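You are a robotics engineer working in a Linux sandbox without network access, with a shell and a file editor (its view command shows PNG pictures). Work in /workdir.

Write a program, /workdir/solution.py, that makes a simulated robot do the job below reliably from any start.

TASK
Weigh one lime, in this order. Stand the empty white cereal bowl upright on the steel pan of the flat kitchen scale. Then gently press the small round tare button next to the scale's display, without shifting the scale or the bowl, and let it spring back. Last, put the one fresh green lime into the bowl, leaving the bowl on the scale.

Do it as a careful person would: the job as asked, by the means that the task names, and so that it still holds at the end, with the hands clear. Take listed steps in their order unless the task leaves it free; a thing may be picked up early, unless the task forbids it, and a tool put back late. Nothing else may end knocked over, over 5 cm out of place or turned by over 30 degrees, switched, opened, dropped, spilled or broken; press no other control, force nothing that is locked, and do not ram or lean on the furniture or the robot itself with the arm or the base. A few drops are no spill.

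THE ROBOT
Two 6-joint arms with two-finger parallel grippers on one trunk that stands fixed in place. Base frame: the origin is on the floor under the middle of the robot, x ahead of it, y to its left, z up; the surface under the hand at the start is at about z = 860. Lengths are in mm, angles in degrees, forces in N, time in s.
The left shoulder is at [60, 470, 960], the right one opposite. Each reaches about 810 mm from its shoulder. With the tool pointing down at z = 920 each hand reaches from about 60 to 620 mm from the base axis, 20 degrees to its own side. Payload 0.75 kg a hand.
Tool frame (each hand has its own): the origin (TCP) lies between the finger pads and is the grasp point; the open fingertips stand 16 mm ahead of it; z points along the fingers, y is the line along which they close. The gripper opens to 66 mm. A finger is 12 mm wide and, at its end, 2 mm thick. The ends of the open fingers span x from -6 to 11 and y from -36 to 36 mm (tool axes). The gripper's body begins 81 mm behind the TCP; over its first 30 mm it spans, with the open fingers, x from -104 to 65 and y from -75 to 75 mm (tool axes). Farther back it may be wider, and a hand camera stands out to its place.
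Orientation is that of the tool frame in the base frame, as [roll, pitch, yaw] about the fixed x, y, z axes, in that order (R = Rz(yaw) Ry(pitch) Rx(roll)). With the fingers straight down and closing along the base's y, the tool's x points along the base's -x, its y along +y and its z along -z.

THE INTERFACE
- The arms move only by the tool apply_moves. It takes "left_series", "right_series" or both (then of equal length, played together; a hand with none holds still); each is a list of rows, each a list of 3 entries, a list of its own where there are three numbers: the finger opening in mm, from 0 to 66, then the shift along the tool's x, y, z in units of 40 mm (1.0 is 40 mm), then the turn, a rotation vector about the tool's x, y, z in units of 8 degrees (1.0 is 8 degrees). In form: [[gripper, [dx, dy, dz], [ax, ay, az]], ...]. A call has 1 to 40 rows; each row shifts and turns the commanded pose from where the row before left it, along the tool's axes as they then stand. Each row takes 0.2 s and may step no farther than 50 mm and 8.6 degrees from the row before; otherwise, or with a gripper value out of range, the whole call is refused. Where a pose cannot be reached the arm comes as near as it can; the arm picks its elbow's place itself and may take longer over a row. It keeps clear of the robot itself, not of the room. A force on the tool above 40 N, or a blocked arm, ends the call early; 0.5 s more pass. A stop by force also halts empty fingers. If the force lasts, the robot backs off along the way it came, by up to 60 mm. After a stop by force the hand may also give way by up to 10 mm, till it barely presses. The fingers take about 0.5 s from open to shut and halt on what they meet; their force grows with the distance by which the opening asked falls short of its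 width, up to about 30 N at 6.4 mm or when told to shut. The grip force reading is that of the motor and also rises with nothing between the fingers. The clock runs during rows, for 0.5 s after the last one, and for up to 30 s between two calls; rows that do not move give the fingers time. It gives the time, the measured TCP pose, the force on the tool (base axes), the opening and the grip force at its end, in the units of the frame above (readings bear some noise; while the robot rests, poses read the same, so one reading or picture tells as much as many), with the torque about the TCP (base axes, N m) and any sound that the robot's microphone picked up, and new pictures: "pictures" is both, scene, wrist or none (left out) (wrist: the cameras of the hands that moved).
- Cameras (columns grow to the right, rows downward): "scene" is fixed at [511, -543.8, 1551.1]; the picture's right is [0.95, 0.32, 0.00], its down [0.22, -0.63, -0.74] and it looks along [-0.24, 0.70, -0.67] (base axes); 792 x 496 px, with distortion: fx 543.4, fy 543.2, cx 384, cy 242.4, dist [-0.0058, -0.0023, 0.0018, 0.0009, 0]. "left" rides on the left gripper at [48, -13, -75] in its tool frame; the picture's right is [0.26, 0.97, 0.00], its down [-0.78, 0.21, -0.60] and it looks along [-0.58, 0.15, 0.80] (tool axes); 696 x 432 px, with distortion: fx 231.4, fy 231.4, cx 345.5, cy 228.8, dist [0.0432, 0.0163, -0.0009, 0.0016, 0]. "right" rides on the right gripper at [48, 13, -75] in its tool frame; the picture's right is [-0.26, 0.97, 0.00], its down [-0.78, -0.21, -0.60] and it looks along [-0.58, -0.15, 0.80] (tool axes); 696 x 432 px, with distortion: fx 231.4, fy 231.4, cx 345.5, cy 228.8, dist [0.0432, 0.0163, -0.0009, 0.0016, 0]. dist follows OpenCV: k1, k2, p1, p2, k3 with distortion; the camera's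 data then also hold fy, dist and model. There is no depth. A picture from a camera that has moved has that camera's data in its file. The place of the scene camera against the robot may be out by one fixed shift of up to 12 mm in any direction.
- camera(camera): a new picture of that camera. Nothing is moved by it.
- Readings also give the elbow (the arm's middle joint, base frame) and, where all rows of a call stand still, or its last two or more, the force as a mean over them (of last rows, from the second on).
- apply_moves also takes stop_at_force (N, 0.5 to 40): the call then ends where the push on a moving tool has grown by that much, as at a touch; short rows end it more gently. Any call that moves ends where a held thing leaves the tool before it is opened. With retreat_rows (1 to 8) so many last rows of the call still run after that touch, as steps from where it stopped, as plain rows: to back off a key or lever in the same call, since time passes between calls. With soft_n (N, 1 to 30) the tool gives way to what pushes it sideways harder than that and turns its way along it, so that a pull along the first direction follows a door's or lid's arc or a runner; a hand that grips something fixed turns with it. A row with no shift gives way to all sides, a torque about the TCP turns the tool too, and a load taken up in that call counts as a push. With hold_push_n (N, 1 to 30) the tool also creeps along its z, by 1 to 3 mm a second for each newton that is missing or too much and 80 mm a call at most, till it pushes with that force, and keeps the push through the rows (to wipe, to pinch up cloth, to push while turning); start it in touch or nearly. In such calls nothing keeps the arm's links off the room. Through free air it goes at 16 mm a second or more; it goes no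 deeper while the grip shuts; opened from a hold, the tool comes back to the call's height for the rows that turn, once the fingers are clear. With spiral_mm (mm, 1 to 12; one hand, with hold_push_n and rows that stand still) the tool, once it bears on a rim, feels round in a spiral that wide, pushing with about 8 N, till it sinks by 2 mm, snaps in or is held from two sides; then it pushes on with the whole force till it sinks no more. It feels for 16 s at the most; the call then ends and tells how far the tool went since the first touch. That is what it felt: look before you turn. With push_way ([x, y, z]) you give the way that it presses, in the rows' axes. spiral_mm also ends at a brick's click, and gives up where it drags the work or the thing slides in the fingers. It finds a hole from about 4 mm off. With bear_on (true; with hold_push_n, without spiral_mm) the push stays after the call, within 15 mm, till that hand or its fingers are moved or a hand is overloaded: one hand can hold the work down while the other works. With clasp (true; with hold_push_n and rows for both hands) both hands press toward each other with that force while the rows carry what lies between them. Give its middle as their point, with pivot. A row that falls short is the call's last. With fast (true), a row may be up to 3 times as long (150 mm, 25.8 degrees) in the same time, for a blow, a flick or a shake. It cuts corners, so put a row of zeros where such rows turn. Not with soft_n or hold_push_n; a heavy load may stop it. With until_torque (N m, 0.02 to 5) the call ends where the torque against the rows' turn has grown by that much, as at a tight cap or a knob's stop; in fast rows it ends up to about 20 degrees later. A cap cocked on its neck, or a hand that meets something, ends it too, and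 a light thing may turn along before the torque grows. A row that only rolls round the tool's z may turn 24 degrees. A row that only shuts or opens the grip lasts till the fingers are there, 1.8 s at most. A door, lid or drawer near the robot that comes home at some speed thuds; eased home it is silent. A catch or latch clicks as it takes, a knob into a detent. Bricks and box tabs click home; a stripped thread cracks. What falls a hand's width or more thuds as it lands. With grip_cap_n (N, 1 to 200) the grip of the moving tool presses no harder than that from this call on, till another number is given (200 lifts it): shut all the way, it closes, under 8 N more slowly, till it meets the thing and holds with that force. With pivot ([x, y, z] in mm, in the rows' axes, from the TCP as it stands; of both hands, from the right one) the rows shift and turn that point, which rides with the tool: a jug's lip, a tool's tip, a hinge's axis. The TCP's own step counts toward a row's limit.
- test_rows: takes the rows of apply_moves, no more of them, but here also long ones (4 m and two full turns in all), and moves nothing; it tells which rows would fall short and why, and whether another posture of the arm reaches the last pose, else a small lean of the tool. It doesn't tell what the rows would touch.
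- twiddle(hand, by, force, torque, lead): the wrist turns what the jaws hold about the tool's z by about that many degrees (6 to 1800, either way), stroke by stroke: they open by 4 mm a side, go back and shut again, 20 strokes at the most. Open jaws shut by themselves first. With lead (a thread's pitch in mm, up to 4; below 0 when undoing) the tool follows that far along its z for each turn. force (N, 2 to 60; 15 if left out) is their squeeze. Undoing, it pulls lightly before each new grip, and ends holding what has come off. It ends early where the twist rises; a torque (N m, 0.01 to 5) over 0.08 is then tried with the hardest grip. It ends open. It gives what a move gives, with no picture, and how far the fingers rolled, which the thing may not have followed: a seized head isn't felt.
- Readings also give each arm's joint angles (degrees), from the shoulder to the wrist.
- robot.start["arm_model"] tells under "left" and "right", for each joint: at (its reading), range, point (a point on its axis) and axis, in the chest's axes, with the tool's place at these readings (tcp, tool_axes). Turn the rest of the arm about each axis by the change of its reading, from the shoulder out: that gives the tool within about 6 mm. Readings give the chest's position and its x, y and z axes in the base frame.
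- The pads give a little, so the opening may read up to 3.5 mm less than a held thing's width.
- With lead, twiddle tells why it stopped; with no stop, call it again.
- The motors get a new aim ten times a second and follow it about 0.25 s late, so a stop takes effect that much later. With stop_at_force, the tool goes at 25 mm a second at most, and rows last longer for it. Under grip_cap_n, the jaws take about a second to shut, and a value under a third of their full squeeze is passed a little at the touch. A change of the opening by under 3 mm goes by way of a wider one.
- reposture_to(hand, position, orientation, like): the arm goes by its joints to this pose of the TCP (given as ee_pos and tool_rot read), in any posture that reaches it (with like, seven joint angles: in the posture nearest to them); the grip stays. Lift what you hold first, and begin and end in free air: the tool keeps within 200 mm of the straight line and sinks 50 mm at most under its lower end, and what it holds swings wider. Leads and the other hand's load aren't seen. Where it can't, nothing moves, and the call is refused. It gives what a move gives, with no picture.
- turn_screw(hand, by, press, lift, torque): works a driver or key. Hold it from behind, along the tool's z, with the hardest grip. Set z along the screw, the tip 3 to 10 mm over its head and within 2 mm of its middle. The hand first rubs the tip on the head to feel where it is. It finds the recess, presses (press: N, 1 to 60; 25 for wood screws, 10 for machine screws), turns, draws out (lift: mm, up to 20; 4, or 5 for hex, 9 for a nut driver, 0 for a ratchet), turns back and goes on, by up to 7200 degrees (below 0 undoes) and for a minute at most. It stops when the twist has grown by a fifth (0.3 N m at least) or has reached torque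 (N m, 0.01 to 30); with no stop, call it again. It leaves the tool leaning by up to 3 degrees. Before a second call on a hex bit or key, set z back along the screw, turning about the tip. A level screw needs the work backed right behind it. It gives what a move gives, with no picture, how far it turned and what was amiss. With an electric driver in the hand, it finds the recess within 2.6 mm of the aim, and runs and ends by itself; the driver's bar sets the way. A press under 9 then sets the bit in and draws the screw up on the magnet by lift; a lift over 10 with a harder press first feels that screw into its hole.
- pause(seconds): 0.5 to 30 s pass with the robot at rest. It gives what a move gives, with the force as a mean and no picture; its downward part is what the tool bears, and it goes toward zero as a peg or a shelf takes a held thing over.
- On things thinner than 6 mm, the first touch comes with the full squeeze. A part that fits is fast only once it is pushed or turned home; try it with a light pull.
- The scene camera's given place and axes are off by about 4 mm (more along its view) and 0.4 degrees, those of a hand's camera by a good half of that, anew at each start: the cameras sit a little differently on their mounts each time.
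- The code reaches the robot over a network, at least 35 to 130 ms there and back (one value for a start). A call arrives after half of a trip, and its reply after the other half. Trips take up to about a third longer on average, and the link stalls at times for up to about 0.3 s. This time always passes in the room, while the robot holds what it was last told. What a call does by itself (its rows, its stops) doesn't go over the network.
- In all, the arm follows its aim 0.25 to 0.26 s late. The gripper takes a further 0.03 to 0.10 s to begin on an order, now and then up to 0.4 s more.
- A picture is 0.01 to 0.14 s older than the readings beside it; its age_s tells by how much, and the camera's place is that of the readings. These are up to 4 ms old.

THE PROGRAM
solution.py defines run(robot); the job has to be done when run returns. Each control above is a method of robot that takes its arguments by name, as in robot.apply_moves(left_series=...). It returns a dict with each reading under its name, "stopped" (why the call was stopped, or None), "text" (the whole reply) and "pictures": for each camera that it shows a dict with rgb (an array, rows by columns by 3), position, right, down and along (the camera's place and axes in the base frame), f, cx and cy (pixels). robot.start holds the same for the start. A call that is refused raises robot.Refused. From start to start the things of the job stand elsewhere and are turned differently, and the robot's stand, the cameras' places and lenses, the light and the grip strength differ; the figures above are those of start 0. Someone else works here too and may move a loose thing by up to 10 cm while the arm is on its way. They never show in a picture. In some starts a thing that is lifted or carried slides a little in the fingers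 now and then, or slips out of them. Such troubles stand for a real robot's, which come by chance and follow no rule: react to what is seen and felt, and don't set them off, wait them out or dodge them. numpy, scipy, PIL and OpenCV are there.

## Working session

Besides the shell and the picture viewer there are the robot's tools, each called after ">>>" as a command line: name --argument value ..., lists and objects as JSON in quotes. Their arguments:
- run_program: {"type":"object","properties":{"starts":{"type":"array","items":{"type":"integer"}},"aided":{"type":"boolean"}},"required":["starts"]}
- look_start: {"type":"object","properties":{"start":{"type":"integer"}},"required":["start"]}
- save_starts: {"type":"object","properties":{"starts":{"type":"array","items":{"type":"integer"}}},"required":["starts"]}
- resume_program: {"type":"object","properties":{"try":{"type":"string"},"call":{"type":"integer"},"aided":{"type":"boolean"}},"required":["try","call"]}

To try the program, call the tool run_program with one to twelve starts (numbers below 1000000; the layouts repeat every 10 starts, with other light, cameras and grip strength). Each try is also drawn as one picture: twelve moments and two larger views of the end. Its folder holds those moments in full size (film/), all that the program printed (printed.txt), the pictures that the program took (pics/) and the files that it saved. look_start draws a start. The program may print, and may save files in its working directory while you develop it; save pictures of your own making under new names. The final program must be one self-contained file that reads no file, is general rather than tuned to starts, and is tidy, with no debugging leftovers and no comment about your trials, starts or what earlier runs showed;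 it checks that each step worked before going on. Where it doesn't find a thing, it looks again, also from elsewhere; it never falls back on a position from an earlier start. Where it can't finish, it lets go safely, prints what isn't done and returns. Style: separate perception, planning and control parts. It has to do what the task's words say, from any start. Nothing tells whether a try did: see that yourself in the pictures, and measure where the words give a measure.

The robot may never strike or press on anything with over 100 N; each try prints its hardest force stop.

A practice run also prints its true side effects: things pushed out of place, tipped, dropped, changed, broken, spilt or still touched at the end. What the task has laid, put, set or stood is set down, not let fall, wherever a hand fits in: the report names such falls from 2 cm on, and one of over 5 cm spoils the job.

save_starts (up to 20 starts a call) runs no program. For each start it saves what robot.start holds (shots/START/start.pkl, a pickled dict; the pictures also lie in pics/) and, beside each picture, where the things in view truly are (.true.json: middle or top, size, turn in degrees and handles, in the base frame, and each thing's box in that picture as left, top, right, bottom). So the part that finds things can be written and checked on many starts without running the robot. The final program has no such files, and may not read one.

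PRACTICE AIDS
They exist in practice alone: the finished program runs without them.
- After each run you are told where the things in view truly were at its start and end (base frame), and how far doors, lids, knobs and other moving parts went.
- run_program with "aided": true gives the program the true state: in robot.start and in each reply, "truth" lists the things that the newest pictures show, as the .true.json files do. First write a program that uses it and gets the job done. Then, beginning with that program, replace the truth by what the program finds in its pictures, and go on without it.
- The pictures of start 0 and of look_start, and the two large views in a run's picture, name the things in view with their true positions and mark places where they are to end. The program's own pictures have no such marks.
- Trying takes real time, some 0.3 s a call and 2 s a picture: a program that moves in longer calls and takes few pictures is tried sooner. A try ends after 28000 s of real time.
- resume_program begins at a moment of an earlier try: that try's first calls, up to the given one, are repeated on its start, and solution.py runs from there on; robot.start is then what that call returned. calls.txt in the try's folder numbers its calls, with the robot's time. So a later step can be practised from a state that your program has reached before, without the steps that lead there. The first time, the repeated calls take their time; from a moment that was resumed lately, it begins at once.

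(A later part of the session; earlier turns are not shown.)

View /workdir/runs/028_start11010/film.png

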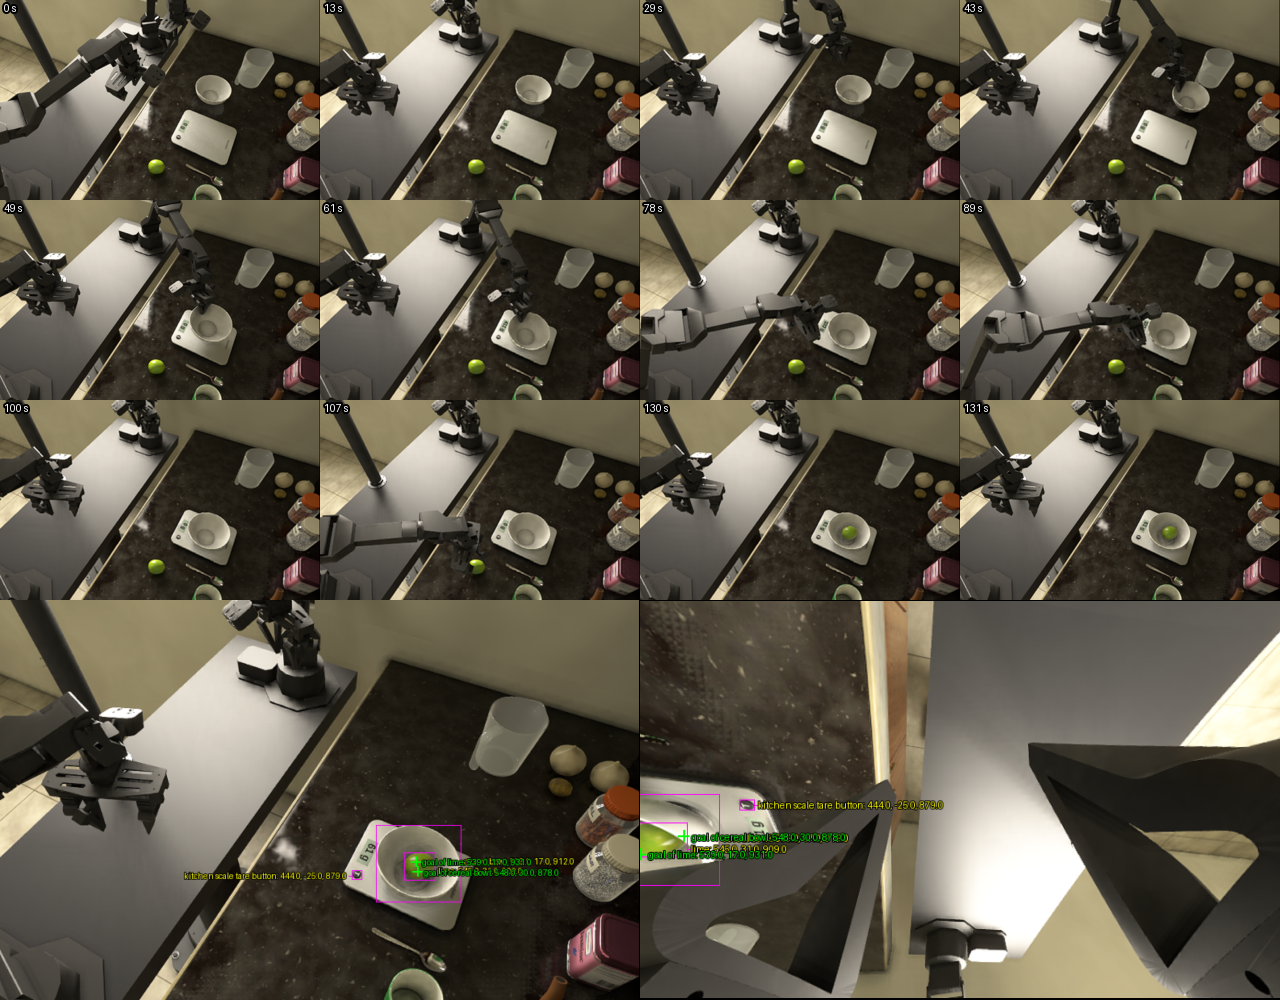

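View /workdir/runs/028_start3002/film.png

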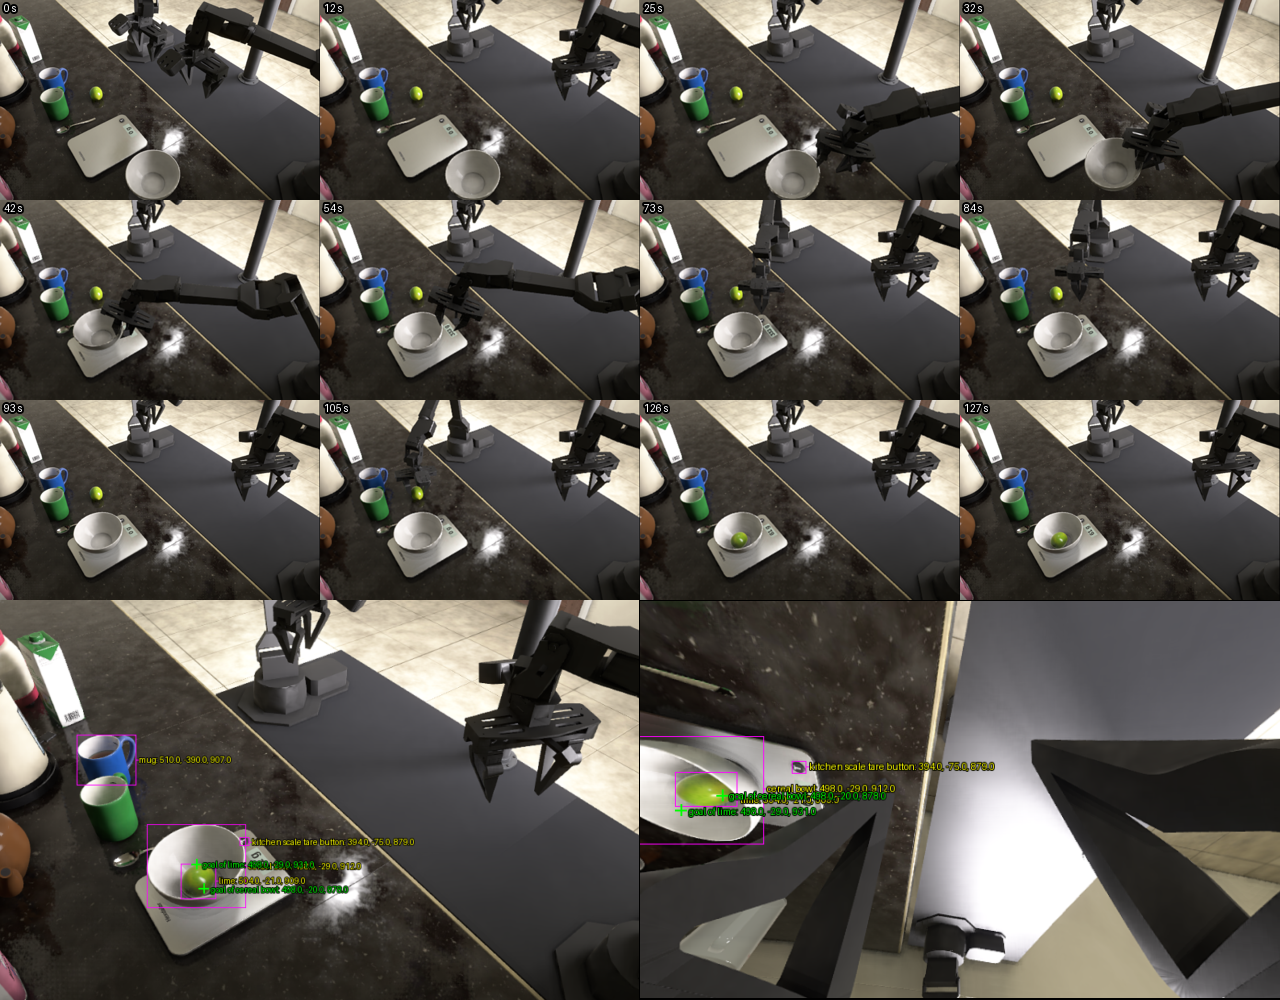

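View /workdir/runs/028_start12013/film.png

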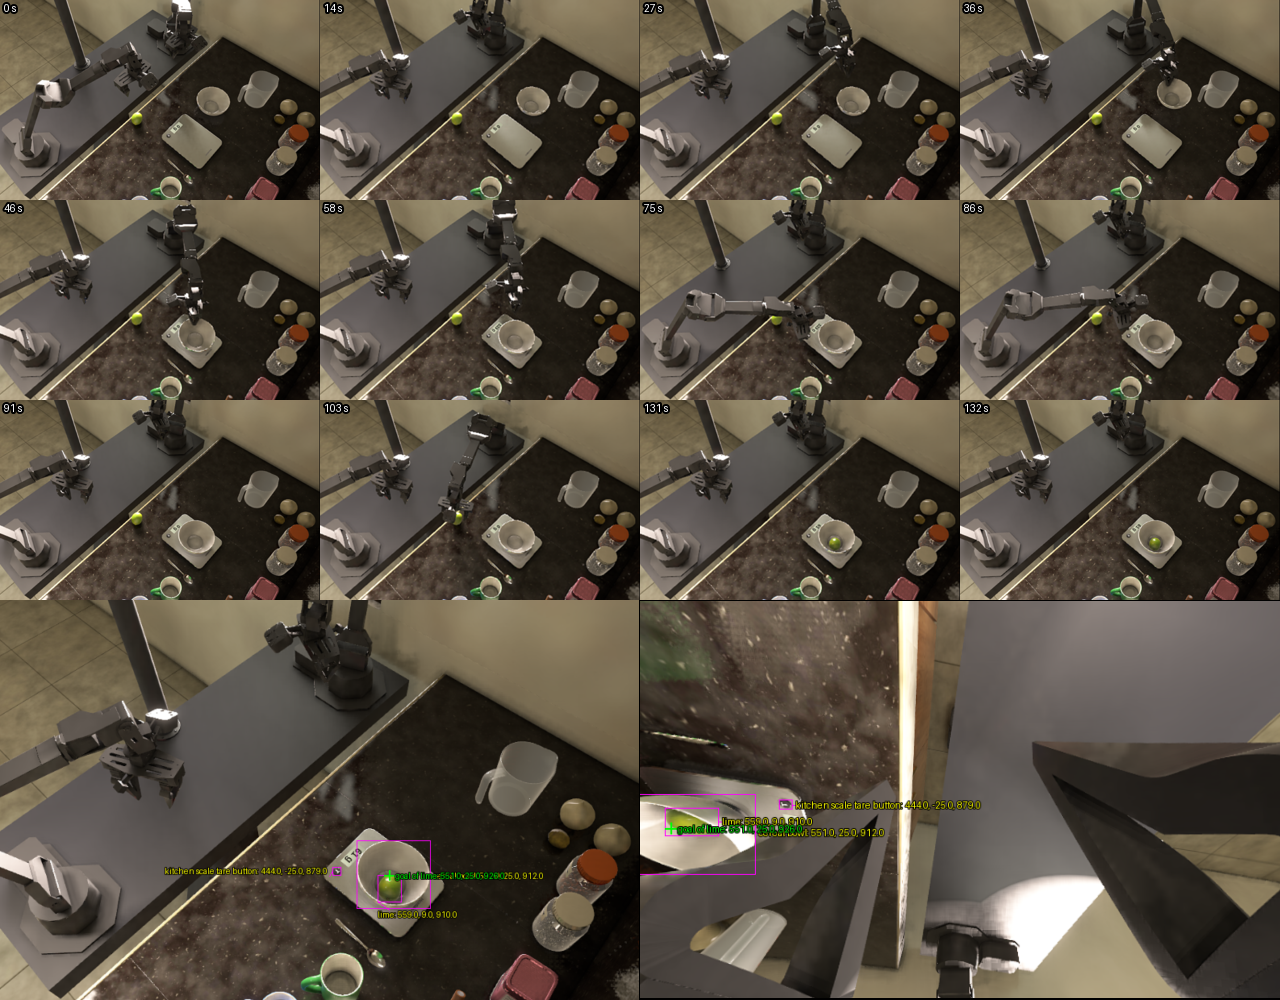

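```bash
cd /workdir && ls runs/028_start3002 runs/028_start3002/film && cat runs/028_start3002/printed.txt && sed -n 1,420p solution.py
```

```text
runs/028_start3002:
calls.txt
film
film.png
pics
printed.txt
solution.py

runs/028_start3002/film:
00_0s.png
01_12s.png
02_25s.png
03_32s.png
04_42s.png
05_54s.png
06_73s.png
07_84s.png
08_93s.png
09_105s.png
10_126s.png
11_127s.png
Done: the bowl is on the scale, tared, with the lime in it.
"""Weighs a lime: stands the bowl on the scale, presses tare, and lays the lime in the bowl.

The scene camera finds the things and tells which step is due; the hand cameras guide each approach.
Lengths are in mm and angles in degrees, in the robot's base frame.
"""
import copy
import itertools
import math
from dataclasses import dataclass, field, replace

import cv2
import numpy as np
from scipy.spatial.transform import Rotation

# ----------------------------------------------------------------------------------------------------
# Shapes and geometry
# ----------------------------------------------------------------------------------------------------

UP = np.array([0.0, 0.0, 1.0])
STAR = np.vstack([np.eye(3), -np.eye(3)])
COUNTER_Z = 860.0
WORK_CENTRE = np.array([450.0, 0.0, COUNTER_Z])
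WORK_RADIUS = 420.0

# The scale's origin is the middle of its top; x points away from the display.
SCALE_HALF = (110.0, 85.0)
SCALE_HEIGHT = 18.0
SCALE_CORNER = 21.0
PAN_CENTRE = np.array([18.0, 0.0, 0.0])
DISPLAY_CENTRE = np.array([-86.0, 0.0, 0.0])
DISPLAY_HALF = (12.0, 30.0)
ZERO_TEXT_WIDTH = 31.0
BUTTON_TOP = np.array([-86.0, -55.0, 3.0])
BUTTON_RADIUS = 9.0

# The bowl's origin is the middle of its rim; its wall is given as (radius, height).
BOWL_RADIUS = 74.5
BOWL_HEIGHT = 68.0
BOWL_WALL = np.array([(75, 0), (73, -10), (70, -20), (65.5, -30), (59.5, -40), (51, -50), (39, -60), (33, -68)])
WALL_SLOPE = 22.5

LIME_RADII = np.array([28.5, 24.0, 23.5])
LIME_DEPTH_IN_BOWL = 37.0

# Points of the hand are in the tool frame; a finger's y counts outward from its pad.
SHOULDERS = {"left": np.array([60.0, 470.0, 960.0]), "right": np.array([60.0, -470.0, 960.0])}
WRIST = np.array([0.0, 0.0, -200.0])
FINGERS_DOWN = np.diag([-1.0, 1.0, -1.0])
FULL_OPENING = 66.0
FINGER_IN_VIEW = np.array([(11, 0, 16), (-6, 0, 16), (11, 3, 16), (-6, 3, 16), (22, 0, -35), (22, 23, -35),
                           (25, 24, -45), (25, 0, -45), (20, 24, -58), (-6, 0, -40), (-6, 0, -70)], float)
FINGER_EDGES = np.array([[(-1.9, 0, 16), (8.7, 0, 16)], [(8.7, 0.6, 16), (19.4, 18.5, -32)],
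                         [(-1.9, 0, 16), (-12.6, 2, -32)], [(8.7, 0, 16), (19.4, 2, -32)],
                         [(3.4, 0.8, -3.5), (-3.7, 2, -32)], [(3.4, 0.8, -3.5), (10.5, 2, -32)]])


def turn(*vector):
    return Rotation.from_rotvec(vector, degrees=True).as_matrix()


def unit(v):
    return v / np.maximum(np.linalg.norm(v, axis=-1, keepdims=True), 1e-9)


def level(heading):
    angle = np.radians(heading)
    return np.stack([np.cos(angle), np.sin(angle), np.zeros_like(angle)], -1)


def gap(a, b):
    """The level distance between two points."""
    return float(np.linalg.norm((a - b)[:2]))


def wrapped(angle, period=360.0):
    return (angle + period / 2) % period - period / 2


@dataclass
class Pose:
    """A frame, turned by yaw about the vertical and then by slant, a rotation vector about a level axis."""
    position: np.ndarray
    yaw: float = 0.0
    slant: np.ndarray = field(default_factory=lambda: np.zeros(2))

    @property
    def axes(self):
        return turn(*self.slant, 0) @ turn(0, 0, self.yaw)

    def place(self, local):
        return local @ self.axes.T + self.position

    def local(self, points):
        return (points - self.position) @ self.axes

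    def shifted(self, by):
        return replace(self, position=self.position + by)

    def at_height(self, height):
        return self.shifted((height - self.position[2]) * UP)


class HandPose(Pose):
    """A tool frame; with no slant the fingers point straight down."""

    @classmethod
    def from_axes(cls, position, axes, near_yaw):
        upright = axes @ FINGERS_DOWN
        slant = math.degrees(math.acos(min(upright[2, 2], 1.0))) * unit(np.cross(UP, upright[:, 2]))
        ahead = turn(*slant).T @ upright[:, 0]
        yaw = near_yaw + wrapped(math.degrees(math.atan2(ahead[1], ahead[0])) - near_yaw)
        return cls(position, yaw, slant[:2])

    @property
    def axes(self):
        return super().axes @ FINGERS_DOWN

    def backed(self, distance):
        return self.shifted(-distance * self.axes[:, 2])

    def tilted(self, tilt):
        return HandPose.from_axes(self.position, turn(*tilt, 0) @ self.axes, self.yaw)

    def toward(self, other, share):
        pairs = ((self.position, other.position), (self.yaw, other.yaw), (self.slant, other.slant))
        return HandPose(*(a + share * (b - a) for a, b in pairs))


def on_both_fingers(points, opening):
    return [(points + [0, opening / 2, 0]) * [1, side, 1] for side in (-1, 1)]


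def over_scale(point, scale):
    return bool(np.all(np.abs(scale.local(point)[:2]) < SCALE_HALF))


# ----------------------------------------------------------------------------------------------------
# Perception
# ----------------------------------------------------------------------------------------------------

TILT_DOUBT = 4.0
GOOD_SUPPORT = 0.92


@dataclass
class Sighting(Pose):
    """A thing's pose in a view, with the hand's tilt that goes with it.

    seen is the share of its outline that is in view, support the share of that which lies on edges.
    """
    tilt: np.ndarray = field(default_factory=lambda: np.zeros(2))
    support: float = 0.0
    seen: float = 0.0

    @property
    def merit(self):
        return (self.support - 0.4) * self.seen


def sample(image, uv):
    """Bilinear samples of an image at pixel positions of shape (rows, columns, 2); zero outside."""
    uv = uv.astype(np.float32)
    return cv2.remap(image, uv[..., 0], uv[..., 1], cv2.INTER_LINEAR)


class View:
    """A picture with its camera.

    A hand is truly tilted some degrees against its reading. Things are placed in a frame that is level
    and agrees with the reading at the TCP; that tilt is fitted along with their poses.
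    """

    def __init__(self, picture, hand=None):
        self.rgb = picture["rgb"][..., :3].astype(np.float32) / 255
        self.lab = cv2.cvtColor(cv2.GaussianBlur(self.rgb, (0, 0), 0.7), cv2.COLOR_RGB2Lab)
        self.glare = cv2.erode((self.rgb.min(-1) > 0.94).astype(np.float32), np.ones((5, 5)))
        self.free = np.ones(self.rgb.shape[:2], np.float32)
        self.origin = np.array(picture["position"], float)
        self.axes = Rotation.from_matrix(np.transpose([picture[k] for k in ("right", "down", "along")])).as_matrix()
        self.focal = np.array([picture["f"], picture.get("fy", picture["f"])], float)
        self.centre = np.array([picture["cx"], picture["cy"]], float)
        self.dist = np.array(picture.get("dist", np.zeros(5)), float)
        self.pivot, self.tilt, self.tilt_doubts = self.origin, np.zeros(2), [0.01]
        if hand is not None:
            self.origin -= hand.reading.axes @ hand.fingers.position
            self.pivot, self.tilt = hand.reading.position, hand.tilt
            self.tilt_doubts = sorted({hand.doubt, TILT_DOUBT})
            for finger in on_both_fingers(FINGER_IN_VIEW, hand.opening):
                uv = self._pixels(hand.reading.place(finger))
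                self._hide(np.vstack([uv, uv + [0, 600]]))

    def _hide(self, uv, margin=8):
        hull = cv2.convexHull(np.clip(uv, -3000, 3000).astype(np.int32))
        cv2.fillConvexPoly(self.free, hull, 0)
        cv2.polylines(self.free, [hull], True, 0, 2 * margin)

    def _pixels(self, points):
        q = (points - self.origin) @ self.axes
        xy = q[..., :2] / np.maximum(q[..., 2:], 1.0)
        xy = xy * np.minimum(1.0, 2.5 / np.maximum(np.linalg.norm(xy, axis=-1, keepdims=True), 1e-9))
        x, y = xy[..., 0], xy[..., 1]
        k1, k2, p1, p2, k3 = self.dist
        r2 = x * x + y * y
        gain = 1 + r2 * (k1 + r2 * (k2 + r2 * k3))
        bent = np.stack([x * gain + 2 * p1 * x * y + p2 * (r2 + 2 * x * x),
                         y * gain + 2 * p2 * x * y + p1 * (r2 + 2 * y * y)], -1)
        return bent * self.focal + self.centre

    @property
    def eye(self):
        return (self.origin - self.pivot) @ turn(*self.tilt, 0) + self.pivot

    def project(self, points, tilt=None):
        tilt = self.tilt if tilt is None else tilt
        return self._pixels((points - self.pivot) @ turn(*tilt, 0).T + self.pivot)

    def point_at(self, pixel, height):
        """Where the ray of a pixel comes down to a height."""
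        bent = ((np.array(pixel) - self.centre) / self.focal).reshape(1, 1, 2)
        ray = self.axes @ np.append(cv2.undistortPoints(bent, np.eye(3), self.dist), 1) @ turn(*self.tilt, 0)
        return self.eye + ray * (height - self.eye[2]) / min(ray[2], -0.01)

    def pixels_per_mm(self, points):
        return self.focal[0] / np.maximum((points - self.origin) @ self.axes[:, 2], 30.0)

    def shows(self, uv):
        return sample(self.free, uv) > 0.99

    def without(self, *bodies):
        """This view with the hull of each set of points masked out."""
        other = copy.copy(self)
        other.free = self.free.copy()
        for points in bodies:
            other._hide(self.project(points), margin=3)
        return other


# An outline is a function of the eye's place in the thing's frame; it gives edge points and their tangents.

def rounded_box(centre, half, radius, step):
    points, tangents = [], []
    for quarter, signs in enumerate([(1, 1), (-1, 1), (-1, -1), (1, -1)]):
        corner = centre + np.append(np.subtract(half, radius) * signs, 0)
        arc = round(radius * math.pi / 2 / step)
        for angle in 90 * (quarter + (np.arange(arc) + 0.5) / max(arc, 1)):
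            points.append(corner + radius * level(angle))
            tangents.append(level(angle + 90))
        length = 2 * (half[quarter % 2] - radius)
        straight = round(length / step)
        for run_length in length * (np.arange(straight) + 0.5) / max(straight, 1):
            tangents.append(level(90.0 * quarter + 180))
            points.append(corner + radius * level(90.0 * quarter + 90) + run_length * tangents[-1])
    return np.array([points, tangents])


SCALE_EDGES = np.hstack([rounded_box(-1.5 * UP, SCALE_HALF, SCALE_CORNER, 5.0),
                         rounded_box(DISPLAY_CENTRE, DISPLAY_HALF, 0.0, 3.0),
                         rounded_box(BUTTON_TOP - 1.5 * UP, (BUTTON_RADIUS,) * 2, BUTTON_RADIUS, 2.0)])
BOWL_RIM = rounded_box(np.zeros(3), (BOWL_RADIUS,) * 2, BOWL_RADIUS, 4.0)
BOWL_SURFACE = np.vstack([radius * level(np.arange(0.0, 360, 15)) + height * UP for radius, height in BOWL_WALL])


def scale_outline(_eye):
    return SCALE_EDGES


def bowl_outline(_eye):
    return BOWL_RIM


def lime_outline(eye):
    """The silhouette of an ellipsoid: that of a unit sphere, stretched."""
    eye = eye / LIME_RADII
    near = 1 / max(eye @ eye, 1.1)
    across = np.linalg.svd(eye[None])[2][1:]
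    angles = np.arange(0.0, 360, 6)
    points = near * eye + math.sqrt(1 - near) * level(angles)[:, :2] @ across
    return points * LIME_RADII, unit(level(angles + 90)[:, :2] @ across * LIME_RADII)


def find_edges(view, uv, normals, reach):
    """The offset along each normal to the likeliest edge, and that edge's contrast."""
    offsets = np.arange(-reach - 1, reach + 1.25, 0.5)
    line = uv[:, None] + normals[:, None] * offsets[:, None]
    along = normals[:, None, ::-1] * [-1, 1]
    before, on, after = (sample(view.lab, line + k * along) for k in (-1.5, 0, 1.5))
    profile = (before + on + after) / 3
    across = np.linalg.norm(profile[:, 4:] - profile[:, :-4], axis=-1) / 2
    sideways = np.linalg.norm(after - before, axis=-1)[:, 2:-2] / 3
    clear = view.shows(line)
    contrast = np.maximum(across - sideways, 0) * (clear[:, 4:] & clear[:, :-4])
    offsets = offsets[2:-2]
    padded = np.pad(contrast, ((0, 0), (1, 1)), constant_values=np.inf)
    peaks = (contrast >= padded[:, :-2]) & (contrast >= padded[:, 2:])
    best = (peaks * np.sqrt(contrast) * np.exp(-0.5 * (offsets / reach) ** 2)).argmax(1)
    rows = np.arange(len(uv))
    low, mid, high = (contrast[rows, np.clip(best + k, 0, len(offsets) - 1)] for k in (-1, 0, 1))
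    shift = 0.25 * (high - low) / np.maximum(2 * mid - low - high, 1e-3)
    return offsets[best] + np.clip(shift, -0.25, 0.25), mid * peaks[rows, best]


def fit_outline(view, outline, guess, reach, height_doubt, yaw_doubt, tilt_doubt):
    """Draws an outline onto the picture's edges, starting reach pixels wide and narrowing down."""
    def pose(v):
        return Pose(v[:3], v[3], v[4:6])

    def pixels(v, local):
        return view.project(pose(v).place(local), v[6:])

    v = anchor = np.r_[guess.position, guess.yaw, guess.slant, view.tilt]
    slant_doubt = 6.0 if np.linalg.norm(guess.slant) > 1 else 0.01
    stiffness = np.array([50, 50, height_doubt, yaw_doubt, slant_doubt, slant_doubt, tilt_doubt, tilt_doubt]) ** -2.0
    for width in np.geomspace(reach, 2.5, 5):
        points, tangents = outline(pose(v).local(view.eye))
        slack = 0.6 * view.pixels_per_mm(pose(v).place(points))
        uv = pixels(v, points)
        normals = unit(pixels(v, points + 0.5 * tangents) - uv)[:, ::-1] * [-1, 1]
        offset, contrast = find_edges(view, uv, normals, width + np.median(slack))
        target = uv + offset[:, None] * normals
        trust = 0.1 * np.clip(contrast / 3.0, 0, 1) ** 2
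        for _ in range(3):
            now = pixels(v, points)
            miss = np.sum((target - now) * normals, 1)
            slope = np.stack([np.sum((pixels(v + 0.05 * e, points) - now) * normals, 1) / 0.05 for e in np.eye(8)], 1)
            weight = trust / (1 + (miss / (0.3 * width + 0.5 * slack)) ** 2) ** 2
            v = v + np.linalg.solve(slope.T @ (slope * weight[:, None]) + np.diag(stiffness),
                                    slope.T @ (weight * miss) + stiffness * (anchor - v))
    uv = pixels(v, points)[None]
    visible = (view.shows(uv) & (sample(view.glare, uv) < 0.5))[0]
    hits = visible & (np.abs(miss) < 1.1 + slack) & (contrast > 1.0)
    return Sighting(v[:3], v[3], v[4:6], v[6:], hits.sum() / max(visible.sum(), 1), visible.mean())


def laid_flat(view, plane, half, cell):
    """The picture laid onto the xy plane of a pose: its colours, which cells are seen, and their places."""
    xs, ys = (np.arange(-h, h + cell / 2, cell) for h in half)
    grid = plane.place(np.stack(np.broadcast_arrays(xs[:, None], ys[None, :], 0.0), -1))
    uv = view.project(grid)
    return sample(view.lab, uv), view.shows(uv), grid


def search_outline(view, outline, around, radius, yaws):
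    """The best few poses for a flat outline within radius of a pose, by matching edge directions."""
    points, tangents = outline(1000 * UP)
    cell = 2.0 if radius < 100 else 3.0
    middle = math.ceil(np.linalg.norm(points, axis=1).max() / cell) + 1
    flat, valid, grid = laid_flat(view, Pose(around.position, 0, around.slant), [radius + middle * cell] * 2, cell)
    gx, gy = np.gradient(cv2.GaussianBlur(flat, (0, 0), 0.8), axis=(0, 1))
    doubled = np.sum((gx + 1j * gy) ** 2, -1) * cv2.erode(valid.astype(np.uint8), np.ones((5, 5)))
    doubled /= np.abs(doubled) + 3.0 ** 2
    fields = [cv2.GaussianBlur(part.astype(np.float32), (0, 0), 1.2) for part in (doubled.real, doubled.imag)]
    best, best_yaw = np.full(valid.shape, -1.0), np.zeros(valid.shape)
    for yaw in yaws:
        cells = np.rint((points @ turn(0, 0, -yaw))[:, :2] / cell).astype(int) + middle
        wanted = -(tangents @ turn(0, 0, -yaw) @ [1, 1j, 0]) ** 2 / len(points)
        score = 0
        for image, values in zip(fields, (wanted.real, wanted.imag)):
            kernel = np.zeros((2 * middle + 1,) * 2, np.float32)
            np.add.at(kernel, tuple(cells.T), values)
            score = score + cv2.filter2D(image, -1, kernel, borderType=cv2.BORDER_CONSTANT)
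        best_yaw[score > best] = yaw
        best = np.maximum(best, score)
    best[np.linalg.norm(grid - around.position, axis=-1) > radius] = -1
    found = []
    for _ in range(3):
        peak = np.unravel_index(best.argmax(), best.shape)
        found.append(Pose(grid[peak], best_yaw[peak], around.slant))
        best[np.linalg.norm(grid - grid[peak], axis=-1) < 10] = -1
    return found


def best_of(sightings, support=0.68, seen=0.27):
    good = [s for s in sightings if s is not None and s.support >= support and s.seen >= seen]
    return max(good, key=lambda s: s.merit, default=None)


def first_good(sightings):
    """The first sighting that fits well, or else the best; a later one has to be clearly better."""
    best = None
    for sighting in sightings:
        if sighting and (best is None or sighting.merit > 1.08 * best.merit):
            best = sighting
        if best and best.support > GOOD_SUPPORT:
            break
    return best


def steadier(last, new):
    """The new sighting, unless it fits less well and puts a thing that has stayed in place at another height."""
    misfit = new.support < min(last.support, 0.85) and abs(new.position[2] - last.position[2]) > 5
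    return last if misfit and gap(new.position, last.position) < 15 else new


def match(view, outline, around, radius, yaws=(0.0,)):
    """The sighting of a flat outline within radius of a pose, or None; a poor fit frees the hand's tilt."""
    reach = np.clip(3 + 4 * view.pixels_per_mm(around.position), 6, 12)
    guesses = search_outline(view, outline, around, radius, yaws)

    def best_fit(tilt_doubt):
        fits = (fit_outline(view, outline, guess, reach, 8.0, 10.0 if len(yaws) > 1 else 0.01, tilt_doubt)
                for guess in guesses)
        return best_of(f for f in fits if abs(f.position[2] - around.position[2]) < 28 and np.linalg.norm(f.tilt) < 10)

    return first_good(map(best_fit, view.tilt_doubts))


def match_near(view, outline, last, radius, yaws=(0.0,)):
    """As match, and also above and below the last sighting while the fit is poor."""
    return first_good(match(view, outline, last.shifted(rise * UP), radius, yaws) for rise in (0, -14, 14))


def find_fingers(picture, hand):
    """The shift, in the tool frame, at which the fingers show: the camera sits off its given place by as much."""
    view = View(picture)
    starts, ends = np.vstack(on_both_fingers(FINGER_EDGES, hand.opening)).swapaxes(0, 1) @ hand.reading.axes.T
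    edges = np.linspace(starts, ends, 14)[1:-1].reshape(-1, 3), np.tile(unit(ends - starts), (12, 1))
    guesses = hand.reading.place(np.array(list(itertools.product((-4, 0, 4), repeat=3))))
    fingers = best_of(fit_outline(view, lambda _eye: edges, Pose(guess), 10.0, 50.0, 0.01, 0.01) for guess in guesses)
    return fingers and replace(fingers, position=hand.reading.local(fingers.position))
```

```bash
cd /workdir && cat > dev/ends.py <<'EOF'
import sys, glob, os, cv2, numpy as np
run = sys.argv[1]
tiles = []
for d in sorted(glob.glob(f'runs/{run}_start*'), key=lambda s:int(s.split('start')[-1])):
    f = sorted(glob.glob(d+'/film/*.png'))
    a, b = cv2.imread(f[0]), cv2.imread(f[-1])
    hsv = cv2.cvtColor(cv2.GaussianBlur(b,(0,0),1), cv2.COLOR_BGR2HSV)
    dif = cv2.absdiff(a,b).sum(-1) > 50
    m = ((hsv[...,0]>25)&(hsv[...,0]<45)&(hsv[...,1]>150)&(hsv[...,2]>60)&dif).astype(np.uint8)
    m = cv2.morphologyEx(m, cv2.MORPH_OPEN, np.ones((5,5),np.uint8))
    n, lab, st, c = cv2.connectedComponentsWithStats(m)
    k = 1+np.argmax(st[1:,4]); x,y = c[k].astype(int)
    h = 115
    pad = cv2.copyMakeBorder(b,h,h,h,h,cv2.BORDER_CONSTANT)
    t = cv2.resize(pad[y:y+2*h, x:x+2*h], (400,400), interpolation=cv2.INTER_CUBIC)
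    cv2.putText(t, d.split('start')[-1], (5,22), 0, 0.8, (0,255,255), 2)
    tiles.append(t)
while len(tiles)%4: tiles.append(np.zeros_like(tiles[0]))
cv2.imwrite(f'dev/ends_{run}.png', np.vstack([np.hstack(tiles[i:i+4]) for i in range(0,len(tiles),4)]))
EOF
python3 dev/ends.py 028 && echo ok
```

```text
ok
```

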